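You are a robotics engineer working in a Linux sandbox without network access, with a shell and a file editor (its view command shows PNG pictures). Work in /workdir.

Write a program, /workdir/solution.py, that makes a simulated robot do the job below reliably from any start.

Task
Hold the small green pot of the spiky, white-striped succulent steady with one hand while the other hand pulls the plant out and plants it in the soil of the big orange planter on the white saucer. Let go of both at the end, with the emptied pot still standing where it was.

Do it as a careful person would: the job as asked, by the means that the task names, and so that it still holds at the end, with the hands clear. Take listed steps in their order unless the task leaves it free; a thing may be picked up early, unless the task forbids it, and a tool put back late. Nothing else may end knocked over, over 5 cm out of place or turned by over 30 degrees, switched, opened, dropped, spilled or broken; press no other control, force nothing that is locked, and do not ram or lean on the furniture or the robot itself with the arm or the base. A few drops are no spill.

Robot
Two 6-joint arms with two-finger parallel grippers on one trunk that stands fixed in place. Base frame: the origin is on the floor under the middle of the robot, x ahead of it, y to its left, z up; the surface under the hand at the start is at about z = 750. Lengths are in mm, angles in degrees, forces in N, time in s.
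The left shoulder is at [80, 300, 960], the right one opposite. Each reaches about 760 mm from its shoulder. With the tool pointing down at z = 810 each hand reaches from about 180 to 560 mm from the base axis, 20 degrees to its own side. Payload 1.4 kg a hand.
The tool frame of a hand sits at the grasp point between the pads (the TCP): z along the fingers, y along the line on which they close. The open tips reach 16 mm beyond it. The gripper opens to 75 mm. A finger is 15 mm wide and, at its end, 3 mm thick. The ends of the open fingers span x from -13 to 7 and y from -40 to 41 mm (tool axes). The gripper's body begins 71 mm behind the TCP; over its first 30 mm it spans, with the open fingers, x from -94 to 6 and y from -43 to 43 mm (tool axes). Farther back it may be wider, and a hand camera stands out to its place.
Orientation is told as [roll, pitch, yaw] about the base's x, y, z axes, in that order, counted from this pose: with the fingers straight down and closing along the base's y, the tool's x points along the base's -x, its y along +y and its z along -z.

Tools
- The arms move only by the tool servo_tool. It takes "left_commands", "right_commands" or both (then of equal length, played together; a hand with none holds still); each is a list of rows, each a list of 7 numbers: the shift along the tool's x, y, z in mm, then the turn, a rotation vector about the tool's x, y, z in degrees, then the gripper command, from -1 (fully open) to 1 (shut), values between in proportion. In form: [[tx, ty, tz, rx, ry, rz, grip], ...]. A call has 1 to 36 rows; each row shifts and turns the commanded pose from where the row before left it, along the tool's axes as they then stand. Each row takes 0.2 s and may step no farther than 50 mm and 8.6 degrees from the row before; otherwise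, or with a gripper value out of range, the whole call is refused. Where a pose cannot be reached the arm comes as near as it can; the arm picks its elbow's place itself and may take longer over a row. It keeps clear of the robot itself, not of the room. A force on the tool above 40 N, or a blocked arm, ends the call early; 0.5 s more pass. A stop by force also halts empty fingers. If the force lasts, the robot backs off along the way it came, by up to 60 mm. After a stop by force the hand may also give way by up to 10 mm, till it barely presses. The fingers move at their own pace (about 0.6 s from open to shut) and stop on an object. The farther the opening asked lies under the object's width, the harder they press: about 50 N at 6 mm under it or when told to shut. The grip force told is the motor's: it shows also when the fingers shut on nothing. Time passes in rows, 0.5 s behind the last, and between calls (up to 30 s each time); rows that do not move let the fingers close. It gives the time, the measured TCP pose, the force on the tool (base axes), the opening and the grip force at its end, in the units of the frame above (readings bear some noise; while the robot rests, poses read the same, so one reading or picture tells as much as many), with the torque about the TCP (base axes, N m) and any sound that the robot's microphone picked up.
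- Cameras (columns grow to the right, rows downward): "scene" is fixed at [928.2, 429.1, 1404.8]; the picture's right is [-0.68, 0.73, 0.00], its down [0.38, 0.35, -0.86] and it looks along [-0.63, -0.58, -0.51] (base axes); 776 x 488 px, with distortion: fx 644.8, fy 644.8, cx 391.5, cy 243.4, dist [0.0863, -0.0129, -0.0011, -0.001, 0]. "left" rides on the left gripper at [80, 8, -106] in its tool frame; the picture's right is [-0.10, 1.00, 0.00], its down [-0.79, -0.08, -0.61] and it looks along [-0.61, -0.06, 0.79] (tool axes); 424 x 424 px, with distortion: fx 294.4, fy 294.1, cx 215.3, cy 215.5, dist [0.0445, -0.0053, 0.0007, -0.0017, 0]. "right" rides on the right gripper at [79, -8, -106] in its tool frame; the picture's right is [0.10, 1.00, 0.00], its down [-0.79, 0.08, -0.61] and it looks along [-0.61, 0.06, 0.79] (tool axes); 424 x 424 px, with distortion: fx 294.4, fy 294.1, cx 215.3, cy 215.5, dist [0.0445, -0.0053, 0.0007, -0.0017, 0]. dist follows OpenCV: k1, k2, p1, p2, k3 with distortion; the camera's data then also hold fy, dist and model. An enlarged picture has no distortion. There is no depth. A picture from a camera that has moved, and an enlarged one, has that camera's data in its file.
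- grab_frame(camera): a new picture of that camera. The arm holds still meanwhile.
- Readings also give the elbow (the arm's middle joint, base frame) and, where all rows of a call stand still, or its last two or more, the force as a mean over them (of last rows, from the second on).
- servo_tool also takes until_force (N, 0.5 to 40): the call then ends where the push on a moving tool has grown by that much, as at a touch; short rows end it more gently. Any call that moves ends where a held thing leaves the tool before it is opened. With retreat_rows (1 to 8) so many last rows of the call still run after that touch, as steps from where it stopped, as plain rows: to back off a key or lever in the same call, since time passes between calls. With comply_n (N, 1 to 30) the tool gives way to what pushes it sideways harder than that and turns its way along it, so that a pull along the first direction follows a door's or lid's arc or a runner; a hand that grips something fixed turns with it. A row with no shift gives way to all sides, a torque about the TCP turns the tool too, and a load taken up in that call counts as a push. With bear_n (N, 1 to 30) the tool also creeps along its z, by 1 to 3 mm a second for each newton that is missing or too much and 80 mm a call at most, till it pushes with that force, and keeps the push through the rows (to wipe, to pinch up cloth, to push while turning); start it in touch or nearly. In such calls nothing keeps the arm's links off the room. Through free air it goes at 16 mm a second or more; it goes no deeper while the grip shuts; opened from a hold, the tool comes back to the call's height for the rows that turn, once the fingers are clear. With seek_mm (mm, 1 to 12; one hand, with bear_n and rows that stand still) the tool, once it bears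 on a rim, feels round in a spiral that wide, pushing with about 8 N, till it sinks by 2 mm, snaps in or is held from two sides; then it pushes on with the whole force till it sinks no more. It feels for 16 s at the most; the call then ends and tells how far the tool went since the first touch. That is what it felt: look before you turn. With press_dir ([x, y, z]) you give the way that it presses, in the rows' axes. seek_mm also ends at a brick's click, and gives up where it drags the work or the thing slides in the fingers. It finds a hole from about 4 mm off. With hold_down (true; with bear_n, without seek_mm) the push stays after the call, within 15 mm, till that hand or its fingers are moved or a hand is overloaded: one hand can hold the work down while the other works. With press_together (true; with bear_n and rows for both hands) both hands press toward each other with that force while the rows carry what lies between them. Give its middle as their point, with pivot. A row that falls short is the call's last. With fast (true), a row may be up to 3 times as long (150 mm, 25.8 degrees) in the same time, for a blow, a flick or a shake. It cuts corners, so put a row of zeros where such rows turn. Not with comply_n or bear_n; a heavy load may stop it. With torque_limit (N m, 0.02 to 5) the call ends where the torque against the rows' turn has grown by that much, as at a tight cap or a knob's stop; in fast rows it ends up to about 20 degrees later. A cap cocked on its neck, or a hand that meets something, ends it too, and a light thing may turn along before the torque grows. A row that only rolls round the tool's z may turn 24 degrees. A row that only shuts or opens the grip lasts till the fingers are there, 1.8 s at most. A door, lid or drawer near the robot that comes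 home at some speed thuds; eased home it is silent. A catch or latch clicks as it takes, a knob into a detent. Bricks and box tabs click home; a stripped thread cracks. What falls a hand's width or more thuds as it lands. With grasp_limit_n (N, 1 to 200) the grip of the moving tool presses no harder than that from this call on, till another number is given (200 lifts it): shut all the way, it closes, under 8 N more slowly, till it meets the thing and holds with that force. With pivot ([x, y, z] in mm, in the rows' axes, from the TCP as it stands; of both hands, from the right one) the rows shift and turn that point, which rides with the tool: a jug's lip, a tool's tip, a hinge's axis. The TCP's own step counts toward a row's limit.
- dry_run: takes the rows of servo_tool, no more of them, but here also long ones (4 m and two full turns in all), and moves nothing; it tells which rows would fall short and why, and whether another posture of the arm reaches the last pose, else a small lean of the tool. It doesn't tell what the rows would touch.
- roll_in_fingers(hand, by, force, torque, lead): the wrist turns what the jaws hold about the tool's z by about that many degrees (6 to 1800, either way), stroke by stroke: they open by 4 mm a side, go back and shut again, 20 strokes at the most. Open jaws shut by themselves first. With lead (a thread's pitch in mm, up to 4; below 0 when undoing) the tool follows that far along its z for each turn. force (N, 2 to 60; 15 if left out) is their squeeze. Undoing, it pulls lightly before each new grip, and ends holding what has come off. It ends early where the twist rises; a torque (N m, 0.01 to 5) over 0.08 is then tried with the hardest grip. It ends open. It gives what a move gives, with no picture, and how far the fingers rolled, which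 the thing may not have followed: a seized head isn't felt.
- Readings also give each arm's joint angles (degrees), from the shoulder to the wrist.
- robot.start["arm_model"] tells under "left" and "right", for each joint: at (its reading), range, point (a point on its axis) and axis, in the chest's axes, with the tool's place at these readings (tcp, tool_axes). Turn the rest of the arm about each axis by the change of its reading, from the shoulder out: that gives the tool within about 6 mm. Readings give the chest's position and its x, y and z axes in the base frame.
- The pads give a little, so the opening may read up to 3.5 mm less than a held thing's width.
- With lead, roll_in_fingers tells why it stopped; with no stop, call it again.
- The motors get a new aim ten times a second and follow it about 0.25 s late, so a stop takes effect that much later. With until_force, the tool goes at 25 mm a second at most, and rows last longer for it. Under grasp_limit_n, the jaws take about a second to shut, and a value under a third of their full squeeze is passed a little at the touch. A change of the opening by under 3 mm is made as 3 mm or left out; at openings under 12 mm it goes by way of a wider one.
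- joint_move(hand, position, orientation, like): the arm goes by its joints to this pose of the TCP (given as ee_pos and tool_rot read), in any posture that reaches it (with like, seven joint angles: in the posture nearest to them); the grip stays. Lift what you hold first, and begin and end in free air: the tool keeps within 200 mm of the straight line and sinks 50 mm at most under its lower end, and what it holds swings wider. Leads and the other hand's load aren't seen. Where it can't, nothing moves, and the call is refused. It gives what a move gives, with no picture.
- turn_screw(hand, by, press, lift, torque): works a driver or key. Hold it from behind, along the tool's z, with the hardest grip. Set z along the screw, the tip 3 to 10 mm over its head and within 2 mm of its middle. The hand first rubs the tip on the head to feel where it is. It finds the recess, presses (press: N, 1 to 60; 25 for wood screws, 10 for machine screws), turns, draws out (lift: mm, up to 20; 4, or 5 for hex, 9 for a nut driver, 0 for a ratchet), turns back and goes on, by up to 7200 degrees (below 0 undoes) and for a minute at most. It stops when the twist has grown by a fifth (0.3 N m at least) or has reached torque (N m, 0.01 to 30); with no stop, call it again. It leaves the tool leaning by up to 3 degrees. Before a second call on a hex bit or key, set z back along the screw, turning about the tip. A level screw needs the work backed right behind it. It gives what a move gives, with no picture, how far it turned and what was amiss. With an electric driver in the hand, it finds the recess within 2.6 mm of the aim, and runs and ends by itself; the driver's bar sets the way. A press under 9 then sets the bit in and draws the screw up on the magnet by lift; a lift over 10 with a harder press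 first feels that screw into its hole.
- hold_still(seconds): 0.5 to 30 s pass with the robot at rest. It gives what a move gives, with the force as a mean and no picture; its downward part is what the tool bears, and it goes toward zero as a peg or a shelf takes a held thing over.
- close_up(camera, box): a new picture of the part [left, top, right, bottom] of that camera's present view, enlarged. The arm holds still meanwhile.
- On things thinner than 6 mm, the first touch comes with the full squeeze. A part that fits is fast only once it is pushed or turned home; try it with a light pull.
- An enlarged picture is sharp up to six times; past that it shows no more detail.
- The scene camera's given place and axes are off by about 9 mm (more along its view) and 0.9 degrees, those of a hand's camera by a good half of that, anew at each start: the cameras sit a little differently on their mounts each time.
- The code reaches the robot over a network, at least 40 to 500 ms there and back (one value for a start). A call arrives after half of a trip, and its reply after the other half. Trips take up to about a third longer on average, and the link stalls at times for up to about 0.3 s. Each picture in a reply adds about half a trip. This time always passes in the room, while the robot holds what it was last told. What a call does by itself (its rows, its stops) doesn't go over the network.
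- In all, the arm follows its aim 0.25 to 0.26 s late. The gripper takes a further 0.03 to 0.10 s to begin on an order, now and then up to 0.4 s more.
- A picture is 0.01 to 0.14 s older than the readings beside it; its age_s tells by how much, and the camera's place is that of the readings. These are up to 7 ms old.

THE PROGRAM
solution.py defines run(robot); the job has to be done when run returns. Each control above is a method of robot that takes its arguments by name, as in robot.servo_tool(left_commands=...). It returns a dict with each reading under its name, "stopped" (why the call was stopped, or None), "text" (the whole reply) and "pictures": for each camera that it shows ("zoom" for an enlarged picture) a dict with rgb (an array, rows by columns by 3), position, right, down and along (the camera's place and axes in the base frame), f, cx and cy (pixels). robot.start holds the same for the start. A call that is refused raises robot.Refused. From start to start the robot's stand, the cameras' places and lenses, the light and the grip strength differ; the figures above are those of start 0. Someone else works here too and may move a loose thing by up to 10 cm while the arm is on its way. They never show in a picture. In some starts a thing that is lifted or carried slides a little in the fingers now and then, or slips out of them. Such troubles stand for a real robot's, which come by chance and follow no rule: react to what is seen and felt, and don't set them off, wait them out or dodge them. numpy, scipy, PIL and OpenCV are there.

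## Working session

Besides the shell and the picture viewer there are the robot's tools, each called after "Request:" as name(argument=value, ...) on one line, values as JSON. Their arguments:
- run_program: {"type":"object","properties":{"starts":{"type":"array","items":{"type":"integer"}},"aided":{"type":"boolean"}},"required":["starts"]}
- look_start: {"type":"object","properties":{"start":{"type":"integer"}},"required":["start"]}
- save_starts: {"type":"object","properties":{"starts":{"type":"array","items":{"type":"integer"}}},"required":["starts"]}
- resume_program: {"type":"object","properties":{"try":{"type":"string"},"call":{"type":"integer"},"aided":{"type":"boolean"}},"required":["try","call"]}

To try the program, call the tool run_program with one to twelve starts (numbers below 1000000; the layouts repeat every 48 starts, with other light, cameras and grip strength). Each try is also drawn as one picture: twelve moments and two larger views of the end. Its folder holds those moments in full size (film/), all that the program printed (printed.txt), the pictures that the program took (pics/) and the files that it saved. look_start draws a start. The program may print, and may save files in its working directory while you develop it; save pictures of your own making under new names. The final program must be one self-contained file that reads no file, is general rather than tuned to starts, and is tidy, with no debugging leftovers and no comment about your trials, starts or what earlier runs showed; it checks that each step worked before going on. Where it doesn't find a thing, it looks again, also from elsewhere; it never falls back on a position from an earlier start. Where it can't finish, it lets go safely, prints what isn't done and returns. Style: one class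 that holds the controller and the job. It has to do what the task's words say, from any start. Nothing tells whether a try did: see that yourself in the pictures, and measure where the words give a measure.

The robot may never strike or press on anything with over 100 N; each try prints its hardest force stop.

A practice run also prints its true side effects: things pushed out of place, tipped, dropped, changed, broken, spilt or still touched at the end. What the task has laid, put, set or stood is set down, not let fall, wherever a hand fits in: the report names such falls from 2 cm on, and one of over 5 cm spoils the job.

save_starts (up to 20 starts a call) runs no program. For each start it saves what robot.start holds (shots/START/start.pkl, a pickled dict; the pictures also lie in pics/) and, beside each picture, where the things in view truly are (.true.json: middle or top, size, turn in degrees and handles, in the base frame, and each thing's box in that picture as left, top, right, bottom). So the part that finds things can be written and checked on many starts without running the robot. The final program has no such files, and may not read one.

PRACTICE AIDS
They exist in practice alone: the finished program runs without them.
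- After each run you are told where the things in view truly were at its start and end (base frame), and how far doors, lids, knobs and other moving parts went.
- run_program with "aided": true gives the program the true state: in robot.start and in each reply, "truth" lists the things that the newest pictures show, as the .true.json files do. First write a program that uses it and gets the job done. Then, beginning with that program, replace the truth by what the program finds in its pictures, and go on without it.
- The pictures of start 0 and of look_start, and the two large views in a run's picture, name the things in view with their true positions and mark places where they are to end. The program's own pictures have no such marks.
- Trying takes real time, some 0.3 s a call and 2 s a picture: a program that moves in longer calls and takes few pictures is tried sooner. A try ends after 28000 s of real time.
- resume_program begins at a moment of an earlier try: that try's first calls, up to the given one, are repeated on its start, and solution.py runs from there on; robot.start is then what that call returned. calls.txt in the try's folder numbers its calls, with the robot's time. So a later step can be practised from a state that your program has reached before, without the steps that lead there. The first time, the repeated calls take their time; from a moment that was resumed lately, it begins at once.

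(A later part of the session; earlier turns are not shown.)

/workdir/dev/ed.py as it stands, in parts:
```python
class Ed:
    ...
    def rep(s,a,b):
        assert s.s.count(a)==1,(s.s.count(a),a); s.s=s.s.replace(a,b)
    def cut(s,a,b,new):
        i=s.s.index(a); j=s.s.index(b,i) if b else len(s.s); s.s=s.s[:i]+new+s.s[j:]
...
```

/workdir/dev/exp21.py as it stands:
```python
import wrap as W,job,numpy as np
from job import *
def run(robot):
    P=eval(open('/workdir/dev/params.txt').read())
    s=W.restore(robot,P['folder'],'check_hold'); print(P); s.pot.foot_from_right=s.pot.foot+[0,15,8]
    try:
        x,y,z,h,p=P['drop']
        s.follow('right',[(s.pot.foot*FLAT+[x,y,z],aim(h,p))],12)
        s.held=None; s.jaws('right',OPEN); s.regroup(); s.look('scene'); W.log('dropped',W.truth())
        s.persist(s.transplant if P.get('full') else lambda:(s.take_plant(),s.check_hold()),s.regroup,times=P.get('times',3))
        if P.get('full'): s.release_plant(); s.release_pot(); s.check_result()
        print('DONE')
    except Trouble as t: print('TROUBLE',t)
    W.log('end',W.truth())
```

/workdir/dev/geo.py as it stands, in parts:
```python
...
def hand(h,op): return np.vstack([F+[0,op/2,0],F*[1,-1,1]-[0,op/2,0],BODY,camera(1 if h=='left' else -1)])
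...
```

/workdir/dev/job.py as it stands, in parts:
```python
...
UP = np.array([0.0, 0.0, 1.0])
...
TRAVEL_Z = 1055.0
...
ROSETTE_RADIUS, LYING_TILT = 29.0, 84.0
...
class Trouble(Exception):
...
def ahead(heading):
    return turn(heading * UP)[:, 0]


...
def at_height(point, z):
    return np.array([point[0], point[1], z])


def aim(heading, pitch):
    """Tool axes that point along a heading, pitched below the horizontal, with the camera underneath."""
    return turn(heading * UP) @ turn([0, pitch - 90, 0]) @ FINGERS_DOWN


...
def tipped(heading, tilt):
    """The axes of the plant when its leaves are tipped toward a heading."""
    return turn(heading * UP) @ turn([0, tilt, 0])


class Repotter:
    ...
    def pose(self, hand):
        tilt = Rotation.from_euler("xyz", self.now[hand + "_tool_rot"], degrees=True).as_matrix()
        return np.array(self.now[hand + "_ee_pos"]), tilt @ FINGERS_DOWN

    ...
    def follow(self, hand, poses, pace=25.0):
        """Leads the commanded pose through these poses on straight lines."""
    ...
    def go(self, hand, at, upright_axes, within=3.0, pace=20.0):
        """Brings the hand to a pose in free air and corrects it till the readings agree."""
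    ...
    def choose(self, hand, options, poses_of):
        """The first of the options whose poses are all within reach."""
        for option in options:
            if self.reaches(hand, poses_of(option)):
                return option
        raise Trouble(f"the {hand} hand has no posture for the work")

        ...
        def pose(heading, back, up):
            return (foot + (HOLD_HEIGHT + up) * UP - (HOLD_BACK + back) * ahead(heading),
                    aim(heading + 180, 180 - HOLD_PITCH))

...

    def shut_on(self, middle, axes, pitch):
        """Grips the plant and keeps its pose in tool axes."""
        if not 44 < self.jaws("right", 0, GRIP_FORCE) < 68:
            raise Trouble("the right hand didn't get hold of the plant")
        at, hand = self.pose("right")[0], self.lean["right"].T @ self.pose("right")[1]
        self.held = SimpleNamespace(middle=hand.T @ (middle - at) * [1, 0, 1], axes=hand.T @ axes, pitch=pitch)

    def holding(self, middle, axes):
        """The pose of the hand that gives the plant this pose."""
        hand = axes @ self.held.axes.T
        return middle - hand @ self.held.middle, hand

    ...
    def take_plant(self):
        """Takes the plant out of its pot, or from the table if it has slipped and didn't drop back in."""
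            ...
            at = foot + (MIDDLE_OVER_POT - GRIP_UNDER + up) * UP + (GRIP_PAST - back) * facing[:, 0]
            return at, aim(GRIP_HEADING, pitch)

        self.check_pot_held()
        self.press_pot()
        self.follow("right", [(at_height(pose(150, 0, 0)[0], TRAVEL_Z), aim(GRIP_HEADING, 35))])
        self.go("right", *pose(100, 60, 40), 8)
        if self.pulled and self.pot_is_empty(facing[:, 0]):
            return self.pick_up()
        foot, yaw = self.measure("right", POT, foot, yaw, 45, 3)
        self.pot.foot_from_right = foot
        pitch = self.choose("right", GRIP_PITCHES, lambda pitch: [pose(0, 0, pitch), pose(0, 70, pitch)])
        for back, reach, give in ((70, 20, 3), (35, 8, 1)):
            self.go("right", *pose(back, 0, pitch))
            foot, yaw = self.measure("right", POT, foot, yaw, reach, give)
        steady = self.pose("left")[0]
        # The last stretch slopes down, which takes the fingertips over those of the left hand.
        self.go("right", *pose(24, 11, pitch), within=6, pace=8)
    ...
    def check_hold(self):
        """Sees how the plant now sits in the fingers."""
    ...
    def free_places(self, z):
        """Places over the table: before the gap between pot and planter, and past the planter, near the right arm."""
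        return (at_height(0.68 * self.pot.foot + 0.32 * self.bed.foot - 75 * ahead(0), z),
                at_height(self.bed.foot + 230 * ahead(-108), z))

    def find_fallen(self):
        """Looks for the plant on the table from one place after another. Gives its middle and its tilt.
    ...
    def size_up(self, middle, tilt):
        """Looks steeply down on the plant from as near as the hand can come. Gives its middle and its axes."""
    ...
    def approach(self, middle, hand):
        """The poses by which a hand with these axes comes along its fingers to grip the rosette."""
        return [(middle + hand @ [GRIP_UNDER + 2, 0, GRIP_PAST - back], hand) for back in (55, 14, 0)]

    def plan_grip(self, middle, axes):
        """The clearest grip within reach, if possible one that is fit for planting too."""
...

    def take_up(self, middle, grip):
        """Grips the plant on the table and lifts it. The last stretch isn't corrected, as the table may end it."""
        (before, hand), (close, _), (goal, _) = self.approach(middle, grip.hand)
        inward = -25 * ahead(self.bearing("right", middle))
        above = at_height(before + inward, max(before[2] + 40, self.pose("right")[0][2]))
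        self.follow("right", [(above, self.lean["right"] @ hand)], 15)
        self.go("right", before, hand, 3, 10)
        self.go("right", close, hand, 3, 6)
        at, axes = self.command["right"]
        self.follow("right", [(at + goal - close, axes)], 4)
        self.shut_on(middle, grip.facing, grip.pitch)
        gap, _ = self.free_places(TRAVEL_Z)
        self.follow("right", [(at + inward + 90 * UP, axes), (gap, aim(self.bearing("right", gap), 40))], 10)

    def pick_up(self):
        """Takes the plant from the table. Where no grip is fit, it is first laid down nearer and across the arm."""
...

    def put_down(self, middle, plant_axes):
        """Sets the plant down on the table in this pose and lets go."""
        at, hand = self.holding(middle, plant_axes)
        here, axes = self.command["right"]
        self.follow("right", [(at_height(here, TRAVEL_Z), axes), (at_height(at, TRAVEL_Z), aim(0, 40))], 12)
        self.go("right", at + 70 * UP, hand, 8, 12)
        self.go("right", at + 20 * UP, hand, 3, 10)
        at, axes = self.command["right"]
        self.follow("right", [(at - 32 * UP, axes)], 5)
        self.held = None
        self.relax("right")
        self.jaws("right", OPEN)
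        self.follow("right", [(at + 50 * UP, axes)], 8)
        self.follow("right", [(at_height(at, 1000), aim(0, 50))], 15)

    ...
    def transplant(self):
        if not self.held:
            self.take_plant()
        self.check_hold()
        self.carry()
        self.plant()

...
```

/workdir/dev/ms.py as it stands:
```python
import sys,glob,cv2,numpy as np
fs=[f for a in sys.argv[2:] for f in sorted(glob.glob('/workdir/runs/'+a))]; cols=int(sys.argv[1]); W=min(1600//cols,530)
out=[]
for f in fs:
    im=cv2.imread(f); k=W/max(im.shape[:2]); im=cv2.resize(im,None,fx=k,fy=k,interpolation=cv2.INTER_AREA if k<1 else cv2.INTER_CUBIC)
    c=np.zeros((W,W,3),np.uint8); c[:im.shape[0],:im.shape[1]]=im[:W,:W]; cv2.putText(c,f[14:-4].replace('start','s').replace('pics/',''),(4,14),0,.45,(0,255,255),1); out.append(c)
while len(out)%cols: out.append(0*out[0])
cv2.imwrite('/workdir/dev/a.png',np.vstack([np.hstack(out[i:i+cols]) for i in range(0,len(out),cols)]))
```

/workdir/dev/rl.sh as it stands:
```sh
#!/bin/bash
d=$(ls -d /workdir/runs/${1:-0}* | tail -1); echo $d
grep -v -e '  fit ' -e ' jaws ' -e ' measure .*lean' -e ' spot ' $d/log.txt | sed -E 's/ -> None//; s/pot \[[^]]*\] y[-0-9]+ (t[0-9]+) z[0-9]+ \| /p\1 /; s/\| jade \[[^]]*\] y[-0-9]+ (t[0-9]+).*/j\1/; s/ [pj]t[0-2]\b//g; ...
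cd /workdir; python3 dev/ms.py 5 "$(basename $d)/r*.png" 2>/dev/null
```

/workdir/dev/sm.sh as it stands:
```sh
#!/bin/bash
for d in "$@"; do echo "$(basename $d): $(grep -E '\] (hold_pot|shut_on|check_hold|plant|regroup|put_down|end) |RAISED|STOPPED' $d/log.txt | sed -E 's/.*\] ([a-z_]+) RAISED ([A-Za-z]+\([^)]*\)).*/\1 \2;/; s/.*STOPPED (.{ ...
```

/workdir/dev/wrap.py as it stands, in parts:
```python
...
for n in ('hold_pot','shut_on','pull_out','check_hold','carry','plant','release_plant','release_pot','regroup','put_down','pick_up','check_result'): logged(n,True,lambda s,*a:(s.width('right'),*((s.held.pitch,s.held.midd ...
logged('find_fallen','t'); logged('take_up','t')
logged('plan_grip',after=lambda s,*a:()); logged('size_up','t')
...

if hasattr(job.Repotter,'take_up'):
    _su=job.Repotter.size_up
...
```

```bash
cd /workdir; cp dev/job.py dev/job_v10a.py; cat > /tmp/e.py <<'E'
import sys; sys.path.insert(0,'/workdir/dev')
from ed import Ed
with Ed() as e:
    e.rep('''    def shut_on(self, middle, axes, pitch):
        """Grips the plant and keeps its pose in tool axes."""''','''    def shut_on(self, middle, axes, pitch, fit=True):
        """Grips the plant and keeps its pose in tool axes, and whether the grip is fit for planting."""''')
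    e.rep('''        self.held = SimpleNamespace(middle=hand.T @ (middle - at) * [1, 0, 1], axes=hand.T @ axes, pitch=pitch)''',
          '''        self.held = SimpleNamespace(middle=hand.T @ (middle - at) * [1, 0, 1], axes=hand.T @ axes, pitch=pitch, fit=fit)''')
    e.rep("            return self.pick_up()\n","            return self.pick_up(*self.find_fallen())\n")
    e.cut("    def take_up(self, middle, grip):","    def put_down(self, middle, plant_axes):",'''    def pick_up(self, middle, tilt):
        """Grips the plant on the table and lifts it. The last stretch isn't corrected, as the table may end it."""
        middle, axes = self.size_up(middle, tilt)
        grip = self.plan_grip(middle, axes)
        (before, hand), (close, _), (goal, _) = self.approach(middle, grip.hand)
        inward = -25 * ahead(self.bearing("right", middle))
        above = at_height(before + inward, max(before[2] + 40, self.pose("right")[0][2]))
        self.follow("right", [(above, self.lean["right"] @ hand)], 15)
        self.go("right", before, hand, 3, 10)
        self.go("right", close, hand, 3, 6)
        at, axes = self.command["right"]
        self.follow("right", [(at + goal - close, axes)], 4)
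        self.shut_on(middle, grip.facing, grip.pitch, grip.fit)
        gap, _ = self.free_places(TRAVEL_Z)
        self.follow("right", [(at + inward + 90 * UP, axes), (gap, aim(self.bearing("right", gap), 40))], 10)

    def regrip(self):
        """Lays the plant down nearer and across the arm, to take it by a grip that is fit for planting."""
        _, middle = self.free_places(self.pot.foot_from_right[2] + ROSETTE_RADIUS)
        bearing = self.bearing("right", middle)
        ways = [tipped(bearing + across, LYING_TILT) for across in (100, -100, 80, -80, 120, -120, 50, -50, 0)]
        self.put_down(middle, self.choose("right", ways, lambda axes: [self.holding(middle, axes)]))
        self.pick_up(middle, LYING_TILT)
        if not self.held.fit:
            raise Trouble("the fallen plant gives no grip that is fit for planting")

''')
    e.rep('''            self.take_plant()
        self.check_hold()''','''            self.take_plant()
        if not self.held.fit:
            self.regrip()
        self.check_hold()''')
E
python3 /tmp/e.py; cat dev/ed.py; grep -n "def put_down" -B3 -A3 dev/job.py; awk 'length>120{print FILENAME": "FNR": "length}' dev/job.py
sed -i "s/logged('find_fallen','t'); logged('take_up','t')/logged('find_fallen','t'); logged('regrip','t')/; s/if hasattr(job.Repotter,'take_up'):/if hasattr(job.Repotter,'size_up'):/" dev/wrap.py
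sed -i "s/s.pot.foot_from_right=s.pot.foot+\[0,15,8\]/s.pot.foot_from_right=s.pot.foot+[0,15,8]; s.held.fit=True/" dev/exp21.py
cd dev && python3 -c "
import ast,re
src=open('job.py').read(); t=ast.parse(src)
names=[n.name for n in ast.walk(t) if isinstance(n,(ast.FunctionDef,ast.ClassDef))]+[x.id for n in t.body if isinstance(n,ast.Assign) for tg in n.targets for x in ast.walk(tg) if isinstance(x,ast.Name)]+[a.asname or a.name for n in t.body if isinstance(n,(ast.Import,ast.ImportFrom)) for a in n.names]
print([n for n in names if len(re.findall(r'\b'+n+r'\b',src))<2])
import wrap"
```

```text
class Ed:
    def __init__(s,f='/workdir/dev/job.py'): s.f=f; s.s=open(f).read()
    def rep(s,a,b):
        assert s.s.count(a)==1,(s.s.count(a),a); s.s=s.s.replace(a,b)
    def cut(s,a,b,new):
        i=s.s.index(a); j=s.s.index(b,i) if b else len(s.s); s.s=s.s[:i]+new+s.s[j:]
    def __enter__(s): return s
    def __exit__(s,t,*a):
        if t is None: open(s.f,'w').write(s.s)
911-        if not self.held.fit:
912-            raise Trouble("the fallen plant gives no grip that is fit for planting")
913-
914:    def put_down(self, middle, plant_axes):
915-        """Sets the plant down on the table in this pose and lets go."""
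916-        at, hand = self.holding(middle, plant_axes)
917-        here, axes = self.command["right"]
['__init__']
```

Request:
run_program(starts=[3001,3002,3003,3004,3005,3006,3007,3008,3009,3010,3011,3012], aided=true)

```text
start 3001: the program ran to its end; ended at 248 s after 112 calls; force stops 0; side effects: none; picture: runs/086_start3001/film.png
truly, at the start (base frame, mm): zebra haworthia nursery pot middle [610.0, 150.0, 779.0], turned -90.0 degrees; zebra haworthia middle [610.0, 148.0, 806.0], turned -90.0 degrees; terracotta-coloured planter middle [615.0, -99.0, 815.0], turned -90.0 degrees; jade crassula middle [572.0, -51.0, 841.0], turned -90.0 degrees; white saucer middle [610.0, -100.0, 761.0], turned -90.0 degrees; metal scoop middle [795.0, 350.0, 771.0], turned 82.0 degrees
truly, at the end (base frame, mm): zebra haworthia nursery pot middle [614.0, 147.0, 779.0], turned -88.0 degrees; zebra haworthia middle [623.0, -114.0, 851.0], turned -73.0 degrees; jade crassula middle [568.0, -48.0, 841.0], turned -91.0 degrees; terracotta-coloured planter middle [611.0, -97.0, 815.0], turned -90.0 degrees; white saucer middle [610.0, -100.0, 761.0], turned -90.0 degrees; metal scoop middle [795.0, 350.0, 771.0], turned 82.0 degrees; green echeveria middle [905.0, -131.0, 801.0], turned -89.0 degrees; green echeveria nursery pot middle [909.0, -129.0, 779.0], turned -89.0 degrees
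truly, parts that move: plant mister trigger turns from 0 (shut) to 20 (open) degrees: -0 at the start, -0 to -0 on the way, -0 at the end
The succulent stands in the planter and its empty pot where it was.

start 3002: the program ran to its end; ended at 247 s after 115 calls; force stops 0; side effects: none; picture: runs/086_start3002/film.png
truly, at the start (base frame, mm): zebra haworthia nursery pot middle [510.0, 150.0, 779.0], turned -90.0 degrees; zebra haworthia middle [510.0, 148.0, 806.0], turned -90.0 degrees; terracotta-coloured planter middle [515.0, -99.0, 815.0], turned -90.0 degrees; white saucer middle [510.0, -100.0, 761.0], turned -90.0 degrees; jade crassula middle [472.0, -51.0, 841.0], turned -90.0 degrees; metal scoop middle [695.0, 350.0, 771.0], turned 82.0 degrees; dusty empty nursery pot middle [734.0, -358.0, 773.0], turned -82.0 degrees; spoon middle [772.0, 350.0, 759.0], turned -84.0 degrees; potting mix tub middle [775.0, 135.0, 785.0], turned -90.0 degrees
truly, at the end (base frame, mm): zebra haworthia nursery pot middle [513.0, 147.0, 779.0], turned -90.0 degrees; zebra haworthia middle [531.0, -119.0, 852.0], turned -72.0 degrees; jade crassula middle [472.0, -51.0, 841.0], turned -92.0 degrees; terracotta-coloured planter middle [514.0, -100.0, 815.0], turned -90.0 degrees; white saucer middle [510.0, -100.0, 761.0], turned -90.0 degrees; metal scoop middle [695.0, 350.0, 771.0], turned 82.0 degrees; spoon middle [772.0, 350.0, 759.0], turned -84.0 degrees; green echeveria middle [805.0, -131.0, 801.0], turned -89.0 degrees; potting mix tub middle [775.0, 135.0, 785.0], turned -90.0 degrees; green echeveria nursery pot middle [809.0, -129.0, 779.0], turned -89.0 degrees; plant mister trigger middle [865.0, 411.0, 930.0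], turned to -0.0 degrees (shut 0.0, open 20.0)
truly, parts that move: plant mister trigger turns from 0 (shut) to 20 (open) degrees: -0 at the start, -0 to -0 on the way, -0 at the end
The succulent stands in the planter and its empty pot where it was.

start 3003: the program ran to its end; ended at 288 s after 119 calls; force stops 0; side effects: none; picture: runs/086_start3003/film.png
truly, at the start (base frame, mm): zebra haworthia nursery pot middle [610.0, 100.0, 779.0], turned -90.0 degrees; zebra haworthia middle [610.0, 98.0, 806.0], turned -90.0 degrees; jade crassula middle [572.0, -101.0, 841.0], turned -90.0 degrees; terracotta-coloured planter middle [615.0, -149.0, 815.0], turned -90.0 degrees; white saucer middle [610.0, -150.0, 761.0], turned -90.0 degrees; metal scoop middle [795.0, 300.0, 771.0], turned 82.0 degrees
truly, at the end (base frame, mm): zebra haworthia nursery pot middle [613.0, 99.0, 779.0], turned -89.0 degrees; zebra haworthia middle [634.0, -163.0, 851.0], turned -74.0 degrees; jade crassula middle [571.0, -100.0, 841.0], turned -93.0 degrees; terracotta-coloured planter middle [614.0, -149.0, 815.0], turned -90.0 degrees; white saucer middle [610.0, -150.0, 761.0], turned -90.0 degrees; dusty empty nursery pot middle [834.0, -408.0, 773.0], turned -82.0 degrees; metal scoop middle [795.0, 300.0, 771.0], turned 82.0 degrees; green echeveria middle [905.0, -181.0, 801.0], turned -89.0 degrees; green echeveria nursery pot middle [909.0, -179.0, 779.0], turned -89.0 degrees
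truly, parts that move: plant mister trigger turns from 0 (shut) to 20 (open) degrees: -0 at the start, -0 to -0 on the way, -0 at the end
The succulent stands in the planter and its empty pot where it was.

start 3004: the program ran to its end; ended at 236 s after 108 calls; force stops 0; side effects: none; picture: runs/086_start3004/film.png
truly, at the start (base frame, mm): zebra haworthia nursery pot middle [510.0, 100.0, 779.0], turned -90.0 degrees; zebra haworthia middle [510.0, 98.0, 806.0], turned -90.0 degrees; terracotta-coloured planter middle [515.0, -149.0, 815.0], turned -90.0 degrees; jade crassula middle [472.0, -101.0, 841.0], turned -90.0 degrees; white saucer middle [510.0, -150.0, 761.0], turned -90.0 degrees; metal scoop middle [695.0, 300.0, 771.0], turned 82.0 degrees; dusty empty nursery pot middle [734.0, -408.0, 773.0], turned -82.0 degrees; spoon middle [772.0, 300.0, 759.0], turned -84.0 degrees; green echeveria nursery pot middle [809.0, -179.0, 779.0], turned -89.0 degrees; potting mix tub middle [775.0, 85.0, 785.0], turned -90.0 degrees
truly, at the end (base frame, mm): zebra haworthia nursery pot middle [512.0, 96.0, 779.0], turned -89.0 degrees; zebra haworthia middle [529.0, -164.0, 852.0], turned -60.0 degrees; jade crassula middle [472.0, -100.0, 841.0], turned -92.0 degrees; terracotta-coloured planter middle [514.0, -149.0, 815.0], turned -90.0 degrees; white saucer middle [510.0, -150.0, 761.0], turned -90.0 degrees; metal scoop middle [695.0, 300.0, 771.0], turned 82.0 degrees; dusty empty nursery pot middle [734.0, -408.0, 773.0], turned -82.0 degrees; spoon middle [772.0, 300.0, 759.0], turned -84.0 degrees; green echeveria middle [805.0, -181.0, 801.0], turned -89.0 degrees; green echeveria nursery pot middle [809.0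, -179.0, 779.0], turned -89.0 degrees; watering jug middle [735.0, 585.0, 822.0], turned 110.0 degrees; potting mix tub middle [775.0, 85.0, 785.0], turned -90.0 degrees; plant mister trigger middle [865.0, 361.0, 930.0], turned to -0.0 degrees (shut 0.0, open 20.0)
truly, parts that move: plant mister trigger turns from 0 (shut) to 20 (open) degrees: -0 at the start, -0 to -0 on the way, -0 at the end
The succulent stands in the planter and its empty pot where it was.

start 3005: the program ran to its end; ended at 258 s after 135 calls; force stops 0; side effects: none; picture: runs/086_start3005/film.png
truly, at the start (base frame, mm): zebra haworthia nursery pot middle [560.0, 100.0, 779.0], turned -90.0 degrees; zebra haworthia middle [560.0, 98.0, 806.0], turned -90.0 degrees; terracotta-coloured planter middle [565.0, -149.0, 815.0], turned -90.0 degrees; jade crassula middle [522.0, -101.0, 841.0], turned -90.0 degrees; white saucer middle [560.0, -150.0, 761.0], turned -90.0 degrees; metal scoop middle [745.0, 300.0, 771.0], turned 82.0 degrees; dusty empty nursery pot middle [784.0, -408.0, 773.0], turned -82.0 degrees; spoon middle [822.0, 300.0, 759.0], turned -84.0 degrees
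truly, at the end (base frame, mm): zebra haworthia nursery pot middle [564.0, 96.0, 779.0], turned -91.0 degrees; zebra haworthia middle [579.0, -164.0, 850.0], turned -72.0 degrees; jade crassula middle [522.0, -100.0, 841.0], turned -92.0 degrees; terracotta-coloured planter middle [565.0, -150.0, 815.0], turned -90.0 degrees; white saucer middle [560.0, -150.0, 761.0], turned -90.0 degrees; dusty empty nursery pot middle [784.0, -408.0, 773.0], turned -82.0 degrees; green echeveria middle [855.0, -181.0, 801.0], turned -89.0 degrees; green echeveria nursery pot middle [859.0, -179.0, 779.0], turned -89.0 degrees; metal scoop middle [745.0, 300.0, 771.0], turned 82.0 degrees
truly, parts that move: plant mister trigger turns from 0 (shut) to 20 (open) degrees: -0 at the start, -0 to -0 on the way, -0 at the end
Trying again: the pot isn't seen where it stood.
Not done: letting go and checking the result, because the pot isn't seen where it stood.

start 3006: the program ran to its end; ended at 260 s after 115 calls; force stops 0; side effects: none; picture: runs/086_start3006/film.png
truly, at the start (base frame, mm): zebra haworthia nursery pot middle [610.0, 150.0, 779.0], turned -90.0 degrees; zebra haworthia middle [610.0, 148.0, 806.0], turned -90.0 degrees; terracotta-coloured planter middle [615.0, -99.0, 815.0], turned -90.0 degrees; jade crassula middle [572.0, -51.0, 841.0], turned -90.0 degrees; white saucer middle [610.0, -100.0, 761.0], turned -90.0 degrees; metal scoop middle [795.0, 350.0, 771.0], turned 82.0 degrees
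truly, at the end (base frame, mm): zebra haworthia nursery pot middle [609.0, 145.0, 779.0], turned -87.0 degrees; zebra haworthia middle [630.0, -116.0, 852.0], turned -73.0 degrees; jade crassula middle [572.0, -51.0, 841.0], turned -91.0 degrees; terracotta-coloured planter middle [615.0, -99.0, 815.0], turned -91.0 degrees; white saucer middle [610.0, -100.0, 761.0], turned -90.0 degrees; metal scoop middle [795.0, 350.0, 771.0], turned 82.0 degrees; green echeveria middle [905.0, -131.0, 801.0], turned -89.0 degrees; green echeveria nursery pot middle [909.0, -129.0, 779.0], turned -89.0 degrees
truly, parts that move: plant mister trigger turns from 0 (shut) to 20 (open) degrees: -0 at the start, -0 to -0 on the way, -0 at the end
The succulent stands in the planter and its empty pot where it was.

start 3007: the program ran to its end; ended at 202 s after 112 calls; force stops 0; side effects: none; picture: runs/086_start3007/film.png
truly, at the start (base frame, mm): zebra haworthia nursery pot middle [510.0, 150.0, 779.0], turned -90.0 degrees; zebra haworthia middle [510.0, 148.0, 806.0], turned -90.0 degrees; terracotta-coloured planter middle [515.0, -99.0, 815.0], turned -90.0 degrees; white saucer middle [510.0, -100.0, 761.0], turned -90.0 degrees; jade crassula middle [472.0, -51.0, 841.0], turned -90.0 degrees; metal scoop middle [695.0, 350.0, 771.0], turned 82.0 degrees; dusty empty nursery pot middle [734.0, -358.0, 773.0], turned -82.0 degrees; spoon middle [772.0, 350.0, 759.0], turned -84.0 degrees; empty nursery pot middle [766.0, -445.0, 779.0], turned -63.0 degrees; potting mix tub middle [775.0, 135.0, 785.0], turned -90.0 degrees
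truly, at the end (base frame, mm): zebra haworthia nursery pot middle [507.0, 145.0, 779.0], turned -86.0 degrees; zebra haworthia middle [535.0, -113.0, 855.0], turned -75.0 degrees; jade crassula middle [472.0, -50.0, 841.0], turned -92.0 degrees; terracotta-coloured planter middle [515.0, -100.0, 815.0], turned -90.0 degrees; white saucer middle [510.0, -100.0, 761.0], turned -90.0 degrees; metal scoop middle [695.0, 350.0, 771.0], turned 82.0 degrees; spoon middle [772.0, 350.0, 759.0], turned -84.0 degrees; dusty empty nursery pot middle [734.0, -358.0, 773.0], turned -82.0 degrees; potting mix tub middle [775.0, 135.0, 785.0], turned -90.0 degrees; green echeveria middle [805.0, -131.0, 801.0], turned -89.0 degrees; green echeveria nursery pot middle [809.0, -129.0, 779.0], turned -89.0 degrees; plant mister trigger middle [865.0, 411.0, 930.0], turned to -0.0 degrees (shut 0.0, open 20.0)
truly, parts that move: plant mister trigger turns from 0 (shut) to 20 (open) degrees: -0 at the start, -0 to -0 on the way, -0 at the end
The succulent stands in the planter and its empty pot where it was.

start 3008: the program ran to its end; ended at 274 s after 117 calls; force stops 0; side effects: none; picture: runs/086_start3008/film.png
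truly, at the start (base frame, mm): zebra haworthia nursery pot middle [610.0, 100.0, 779.0], turned -90.0 degrees; zebra haworthia middle [610.0, 98.0, 806.0], turned -90.0 degrees; jade crassula middle [572.0, -101.0, 841.0], turned -90.0 degrees; terracotta-coloured planter middle [615.0, -149.0, 815.0], turned -90.0 degrees; white saucer middle [610.0, -150.0, 761.0], turned -90.0 degrees; metal scoop middle [795.0, 300.0, 771.0], turned 82.0 degrees
truly, at the end (base frame, mm): zebra haworthia nursery pot middle [613.0, 96.0, 779.0], turned -88.0 degrees; zebra haworthia middle [631.0, -163.0, 850.0], turned -65.0 degrees; jade crassula middle [572.0, -101.0, 841.0], turned -91.0 degrees; terracotta-coloured planter middle [615.0, -149.0, 815.0], turned -90.0 degrees; white saucer middle [610.0, -150.0, 761.0], turned -90.0 degrees; dusty empty nursery pot middle [834.0, -408.0, 773.0], turned -82.0 degrees; metal scoop middle [795.0, 300.0, 771.0], turned 82.0 degrees; green echeveria middle [905.0, -181.0, 801.0], turned -89.0 degrees; green echeveria nursery pot middle [909.0, -179.0, 779.0], turned -89.0 degrees
truly, parts that move: plant mister trigger turns from 0 (shut) to 20 (open) degrees: -0 at the start, -0 to -0 on the way, -0 at the end
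Trying again: the right hand is held back.
The succulent stands in the planter and its empty pot where it was.

start 3009: the program ran to its end; ended at 221 s after 107 calls; force stops 0; side effects: none; picture: runs/086_start3009/film.png
truly, at the start (base frame, mm): zebra haworthia nursery pot middle [510.0, 100.0, 779.0], turned -90.0 degrees; zebra haworthia middle [510.0, 98.0, 806.0], turned -90.0 degrees; terracotta-coloured planter middle [515.0, -149.0, 815.0], turned -90.0 degrees; jade crassula middle [472.0, -101.0, 841.0], turned -90.0 degrees; white saucer middle [510.0, -150.0, 761.0], turned -90.0 degrees; metal scoop middle [695.0, 300.0, 771.0], turned 82.0 degrees; dusty empty nursery pot middle [734.0, -408.0, 773.0], turned -82.0 degrees; spoon middle [772.0, 300.0, 759.0], turned -84.0 degrees; green echeveria middle [805.0, -181.0, 801.0], turned -89.0 degrees; green echeveria nursery pot middle [809.0, -179.0, 779.0], turned -89.0 degrees
truly, at the end (base frame, mm): zebra haworthia nursery pot middle [514.0, 97.0, 779.0], turned -90.0 degrees; zebra haworthia middle [523.0, -172.0, 852.0], turned -71.0 degrees; jade crassula middle [472.0, -101.0, 841.0], turned -91.0 degrees; terracotta-coloured planter middle [515.0, -150.0, 815.0], turned -90.0 degrees; white saucer middle [510.0, -150.0, 761.0], turned -90.0 degrees; metal scoop middle [695.0, 300.0, 771.0], turned 82.0 degrees; spoon middle [772.0, 300.0, 759.0], turned -84.0 degrees; green echeveria middle [805.0, -181.0, 801.0], turned -89.0 degrees; watering jug middle [735.0, 585.0, 822.0], turned 110.0 degrees; green echeveria nursery pot middle [809.0, -179.0, 779.0], turned -89.0 degrees; potting mix tub middle [775.0, 85.0, 785.0], turned -90.0 degrees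; plant mister trigger middle [865.0, 361.0, 930.0], turned to -0.0 degrees (shut 0.0, open 20.0)
truly, parts that move: plant mister trigger turns from 0 (shut) to 20 (open) degrees: -0 at the start, -0 to -0 on the way, -0 at the end
The succulent stands in the planter and its empty pot where it was.

start 3010: the program ran to its end; ended at 250 s after 110 calls; force stops 0; side effects: none; picture: runs/086_start3010/film.png
truly, at the start (base frame, mm): zebra haworthia nursery pot middle [560.0, 100.0, 779.0], turned -90.0 degrees; zebra haworthia middle [560.0, 98.0, 806.0], turned -90.0 degrees; terracotta-coloured planter middle [565.0, -149.0, 815.0], turned -90.0 degrees; jade crassula middle [522.0, -101.0, 841.0], turned -90.0 degrees; white saucer middle [560.0, -150.0, 761.0], turned -90.0 degrees; metal scoop middle [745.0, 300.0, 771.0], turned 82.0 degrees; dusty empty nursery pot middle [784.0, -408.0, 773.0], turned -82.0 degrees; spoon middle [822.0, 300.0, 759.0], turned -84.0 degrees
truly, at the end (base frame, mm): zebra haworthia nursery pot middle [561.0, 97.0, 779.0], turned -89.0 degrees; zebra haworthia middle [579.0, -165.0, 851.0], turned -67.0 degrees; jade crassula middle [522.0, -101.0, 841.0], turned -91.0 degrees; terracotta-coloured planter middle [565.0, -149.0, 815.0], turned -90.0 degrees; white saucer middle [560.0, -150.0, 761.0], turned -90.0 degrees; metal scoop middle [745.0, 300.0, 771.0], turned 82.0 degrees; green echeveria middle [855.0, -181.0, 801.0], turned -89.0 degrees; green echeveria nursery pot middle [859.0, -179.0, 779.0], turned -89.0 degrees; spoon middle [822.0, 300.0, 759.0], turned -84.0 degrees
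truly, parts that move: plant mister trigger turns from 0 (shut) to 20 (open) degrees: -0 at the start, -0 to -0 on the way, -0 at the end
The succulent stands in the planter and its empty pot where it was.

start 3011: the program ran to its end; ended at 459 s after 220 calls; force stops 0; side effects: haworthia was dropped, not set down; picture: runs/086_start3011/film.png
truly, at the start (base frame, mm): zebra haworthia nursery pot middle [610.0, 100.0, 779.0], turned -90.0 degrees; zebra haworthia middle [610.0, 98.0, 806.0], turned -90.0 degrees; jade crassula middle [572.0, -101.0, 841.0], turned -90.0 degrees; terracotta-coloured planter middle [615.0, -149.0, 815.0], turned -90.0 degrees; white saucer middle [610.0, -150.0, 761.0], turned -90.0 degrees; metal scoop middle [795.0, 300.0, 771.0], turned 82.0 degrees
truly, at the end (base frame, mm): zebra haworthia nursery pot middle [615.0, 98.0, 779.0], turned -86.0 degrees; zebra haworthia middle [494.0, 71.0, 771.0], turned -89.0 degrees; jade crassula middle [572.0, -101.0, 841.0], turned -90.0 degrees; terracotta-coloured planter middle [615.0, -149.0, 815.0], turned -90.0 degrees; white saucer middle [610.0, -150.0, 761.0], turned -90.0 degrees; dusty empty nursery pot middle [834.0, -408.0, 773.0], turned -82.0 degrees; green echeveria middle [905.0, -181.0, 801.0], turned -89.0 degrees; metal scoop middle [795.0, 300.0, 771.0], turned 82.0 degrees; green echeveria nursery pot middle [909.0, -179.0, 779.0], turned -89.0 degrees; blue echeveria middle [971.0, -182.0, 800.0], turned -92.0 degrees
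truly, parts that move: plant mister trigger turns from 0 (shut) to 20 (open) degrees: -0 at the start, -0 to -0 on the way, -0 at the end
Trying again: the move was stopped in row 11 (right hand): the held thing left the tool.
Trying again: the fallen plant wasn't found.
Trying again: the fallen plant wasn't found.
Trying again: the fallen plant wasn't found.
Trying again: the fallen plant wasn't found.
Trying again: the fallen plant wasn't found.
Not done: moving the plant into the planter, because the fallen plant wasn't found.

start 3012: the program ran to its end; ended at 212 s after 104 calls; force stops 0; side effects: none; picture: runs/086_start3012/film.png
truly, at the start (base frame, mm): zebra haworthia nursery pot middle [510.0, 100.0, 779.0], turned -90.0 degrees; zebra haworthia middle [510.0, 98.0, 806.0], turned -90.0 degrees; terracotta-coloured planter middle [515.0, -149.0, 815.0], turned -90.0 degrees; jade crassula middle [472.0, -101.0, 841.0], turned -90.0 degrees; white saucer middle [510.0, -150.0, 761.0], turned -90.0 degrees; metal scoop middle [695.0, 300.0, 771.0], turned 82.0 degrees; dusty empty nursery pot middle [734.0, -408.0, 773.0], turned -82.0 degrees; spoon middle [772.0, 300.0, 759.0], turned -84.0 degrees; green echeveria nursery pot middle [809.0, -179.0, 779.0], turned -89.0 degrees; watering jug middle [735.0, 585.0, 822.0], turned 110.0 degrees; potting mix tub middle [775.0, 85.0, 785.0], turned -90.0 degrees
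truly, at the end (base frame, mm): zebra haworthia nursery pot middle [515.0, 97.0, 779.0], turned -92.0 degrees; zebra haworthia middle [533.0, -166.0, 851.0], turned -66.0 degrees; jade crassula middle [472.0, -101.0, 841.0], turned -92.0 degrees; terracotta-coloured planter middle [514.0, -150.0, 815.0], turned -91.0 degrees; white saucer middle [510.0, -150.0, 761.0], turned -90.0 degrees; metal scoop middle [695.0, 300.0, 771.0], turned 82.0 degrees; spoon middle [772.0, 300.0, 759.0], turned -84.0 degrees; green echeveria middle [805.0, -181.0, 801.0], turned -89.0 degrees; green echeveria nursery pot middle [809.0, -179.0, 779.0], turned -89.0 degrees; potting mix tub middle [775.0, 85.0, 785.0], turned -90.0 degrees; watering jug middle [735.0, 585.0, 822.0], turned 110.0 degrees; plant mister trigger middle [865.0, 361.0, 930.0], turned to -0.0 degrees (shut 0.0, open 20.0)
truly, parts that move: plant mister trigger turns from 0 (shut) to 20 (open) degrees: -0 at the start, -0 to -0 on the way, -0 at the end
The succulent stands in the planter and its empty pot where it was.
```

```bash
cd /workdir; bash dev/sm.sh runs/086*
```

```text
086_start3001: hold_pot 74.90 t0 z753; shut_on 56.90 19 t2 z753; check_hold 55.40 19 t18 z949; measure Trouble("the right hand doesn't see the orange planter"); measure Trouble("the right hand doesn't see the orange planter"); plant 55.30 19 t2 z789; end t4 z795; 
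086_start3002: hold_pot 74.90 t0 z753; shut_on 55.30 25 t3 z752; check_hold 55.30 25 t24 z930; plant 54.90 25 t3 z788; end t4 z796; 
086_start3003: hold_pot 74.50 t0 z753; shut_on 55.90 25 t1 z753; check_hold 55.90 25 t24 z933; plant 54.30 25 t5 z788; end t5 z795; 
086_start3004: hold_pot 75.00 t0 z753; shut_on 56.40 25 t1 z753; check_hold 56.40 25 t24 z940; plant 56.30 25 t3 z788; end t4 z796; 
086_start3005: hold_pot 74.90 t0 z754; shut_on 55.50 25 t4 z752; check_hold 55.50 25 t25 z939; plant 55.20 25 t5 z787; check_result Trouble("the pot isn't seen where it stood"); check_result Trouble("the pot isn't seen where it stood"); regroup 75.00 t5 z794; end t5 z794; 
086_start3006: hold_pot 74.90 t0 z755; shut_on 56.30 19 t2 z752; check_hold 56.30 19 t18 z940; measure Trouble("the right hand doesn't see the orange planter"); plant 56.00 19 t2 z787; end t3 z797; 
086_start3007: hold_pot 75.00 t0 z753; shut_on 56.60 25 t2 z752; check_hold 55.60 25 t24 z917; plant 55.40 25 t4 z790; end t4 z799; 
086_start3008: hold_pot 75.10 t0 z753; shut_on 56.60 25 t2 z753; check_hold 56.60 25 t24 z918; plant 56.20 25 t3 z787; check_result Trouble('the right hand is held back'); end t3 z795; 
086_start3009: hold_pot 74.90 t0 z753; shut_on 55.80 25 t2 z752; check_hold 54.50 25 t26 z939; plant 54.10 25 t9 z786; end t12 z791; 
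086_start3010: hold_pot 74.80 t0 z753; shut_on 56.60 25 t3 z752; check_hold 56.60 25 t24 z937; plant 56.30 25 t5 z788; end t7 z794; 
086_start3011: hold_pot 74.50 t0 z753; shut_on 56.30 25 t2 z753; STOP stopped in row 11 (right hand): the held thing lef; pull_out Trouble('the move was stopped in row 11 (right hand); regroup 74.90 t86 z737; find_fallen Trouble("the fallen plant wasn't found"); regroup 74.90 t86 z737; find_fallen Trouble("the fallen plant wasn't found"); regroup 74.90 t86 z737; find_fallen Trouble("the fallen plant wasn't found"); regroup 74.90 t86 z737; measure Trouble("the right hand doesn't see the small green pot"); find_fallen Trouble("the fallen plant wasn't found"); regroup 74.90 t86 z737; find_fallen Trouble("the fallen plant wasn't found"); regroup 74.90 t86 z737; measure Trouble("the right hand doesn't see the small green pot"); find_fallen Trouble("the fallen plant wasn't found"); regroup 74.90 t86 z737; end t86 z737; 
086_start3012: hold_pot 75.00 t0 z753; shut_on 55.40 25 t3 z752; check_hold 55.80 25 t24 z920; plant 55.50 25 t2 z790; end t3 z796; 
```

```bash
cd /workdir; dev/rl.sh 086_start3011 | head -24; grep -B6 -A3 -m1 'STOP\|t86' runs/086_start3011/moves.txt | cut -c1-260; python3 dev/ms.py 5 "086_start3011/r[3-5]*.png"; ls runs/086_start3011/r*.png | wc -l
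```

```text
/workdir/runs/086_start3011
[0 #0] start plant [610 98 806] y-90 t0 z753
[2 #4] find_fingers left [1.3 -2.2 -3.6] 
[5 #8] find_fingers right [-2.9 -3.6 3.4] 
[30 #24] survey_planter [623.8 -150.5 736.9] [10. -9.8 -0. ] 54.86 plant [610 98 806] y-90 t0 z753
[70 #47] hold_pot 74.50 plant [608 97 806] y-87 t0 z753
[97 #65] shut_on 56.30 25 [-2.2 -0. -8.7] R[-0.2 0.1 0. ] plant [612 95 807] y-86 t2 z753
[115 #74] STOPPED stopped in row 11 (right hand): the held thing left the tool; the commanded pose is now the measured one
[115 #74] pull_out RAISED Trouble('the move was stopped in row 11 (right hand): the held thing left the tool') plant [494 71 771] y-89 t86 z737
[119 #77] regroup 74.90 plant [494 71 771] y-89 t86 z737
[136 #87] rosette 40 0.24 [0. 50. 117.] -126
[142 #90] rosette 41 0.24 [0. 55. 145.] 36
[151 #93] rosette 42 0.04 [0. -180. 181.] 177
[162 #97] rosette 43 0.02 [0. 200. 200.] -135
[172 #100] rosette 44 0.23 [0. 28. 118.] -87
[172 #100] find_fallen RAISED Trouble("the fallen plant wasn't found") plant [494 71 771] y-89 t86 z737
[176 #102] regroup 74.90 plant [494 71 771] y-89 t86 z737
[191 #111] rosette 49 0.26 [0. 51. 117.] -123
[196 #114] rosette 50 0.19 [0. 64. 122.] 165
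[205 #117] rosette 51 0.07 [0. 167. 196.] -180
[215 #120] rosette 52 0.00 [0. 57. 116.] -90
[224 #123] rosette 53 0.22 [0. 29. 115.] -87
[224 #123] find_fallen RAISED Trouble("the fallen plant wasn't found") plant [494 71 771] y-89 t86 z737
[227 #125] regroup 74.90 plant [494 71 771] y-89 t86 z737
[103 #68] r 5 p [626.1 105.3 833.2] c-p [ 3.5  3.3 21.9] rot [ 1.2 -1.7  0. ] F [ 2.7  1.8 -3. ] q [34.2 69.8  0.  46.9  4.4 83.9 -0.6] w 56.3 | pot [610, 97, 779] y-87 t0 z750 | plant [610, 94, 819] y-87 t2 z765 | jade [572, -101, 841] y-90 t0 z757 | planter 
[105 #69] r 5 p [628.1 106.8 848.5] c-p [ 2.9  2.4 21.6] rot [ 1.4 -2.   0.1] F [ 8.1  5.6 -2.8] q [34.2 68.9  0.  45.7  5.8 83.9 -0.6] w 56.3 | pot [611, 97, 779] y-87 t0 z750 | plant [612, 95, 834] y-87 t3 z779 | jade [572, -101, 841] y-90 t0 z757 | planter 
[106 #70] r 5 p [627.4 105.3 857.9] c-p [ 3.9  3.5 27.2] rot [ 1.7 -2.5  0.2] F [ 6.8  5.8 -3.7] q [34.1 67.8  0.  45.7  7.  83.8 -0.6] w 56.3 | pot [611, 97, 779] y-87 t0 z750 | plant [611, 94, 843] y-87 t3 z788 | jade [572, -101, 841] y-90 t0 z757 | planter 
[108 #71] r 5 p [624.6 103.  865.9] c-p [ 7.2  6.4 34.2] rot [ 2.4 -3.7  0.3] F [10.9  7.1 -3.2] q [34.1 66.6  0.  45.6  9.1 83.8 -0.6] w 56.3 | pot [611, 97, 779] y-87 t0 z750 | plant [608, 92, 851] y-88 t2 z796 | jade [572, -101, 841] y-90 t0 z757 | planter 
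[110 #72] r 5 p [627.5 104.7 877.9] c-p [ 6.9  6.9 37.2] rot [ 2.8 -3.8  0.3] F [ 1.5  0.7 -3.6] q [34.1 66.6  0.  43.3 10.7 83.9 -0.9] w 56.3 | pot [612, 99, 779] y-87 t0 z750 | plant [611, 93, 863] y-88 t2 z808 | jade [572, -101, 841] y-90 t0 z757 | planter 
[112 #73] r 4 p [627.6 104.6 882.5] c-p [ 7.2  8.  40.5] rot [ 3.3 -4.3  0.4] F [-3.6 -2.8 -3.5] q [34.1 66.5  0.  42.4 11.7 84.  -0.8] w 56.3 | pot [612, 99, 780] y-87 t0 z751 | plant [612, 92, 868] y-88 t2 z813 | jade [572, -101, 841] y-90 t0 z757 | planter 
[115 #74] r 25 p [635.9  89.6 927.6] c-p [0. 0. 0.] rot [0. 0. 0.] F [-3.2 -2.  -0.9] q [ 32.1  54.9   0.   68.9 -20.5  81.8   0.2] w 26.9 | pot [612, 99, 780] y-87 t1 z750 | plant [494, 71, 771] y-89 t86 z737 | jade [572, -101, 841] y-90 t0 z757 | planter [61
[116 #75] r 1 p [634.9  91.1 927.9] c-p [ 1.  -1.5 -0.3] rot [-0.1  0.1 -0.1] F [ 3.3  1.  -1. ] q [ 32.3  54.8   0.   68.9 -20.5  81.9   0.2] w 0.0 | pot [612, 99, 780] y-87 t1 z750 | plant [494, 71, 771] y-89 t86 z737 | jade [572, -101, 841] y-90 t0 z757 | p
[117 #76] r 1 p [635.4  90.  927.7] c-p [ 0.5 -0.4 -0.1] rot [0. 0. 0.] F [-1.1 -0.4 -0.7] q [ 32.2  54.9   0.   68.9 -20.5  81.9   0.2] w 74.9 | pot [612, 99, 780] y-87 t1 z750 | plant [494, 71, 771] y-89 t86 z737 | jade [572, -101, 841] y-90 t0 z757 | plante
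[119 #77] r 6 p [634.3  89.8 985.5] c-p [ 1.6 -0.2 14.5] rot [ 0.5 -0.8 -0. ] F [ 0.7  0.3 -2.4] q [32.2 50.7  0.  62.2 -8.6 81.8  0.2] w 74.9 | pot [612, 99, 780] y-87 t1 z750 | plant [494, 71, 771] y-89 t86 z737 | jade [572, -101, 841] y-90 t0 z757 | planter
30
```

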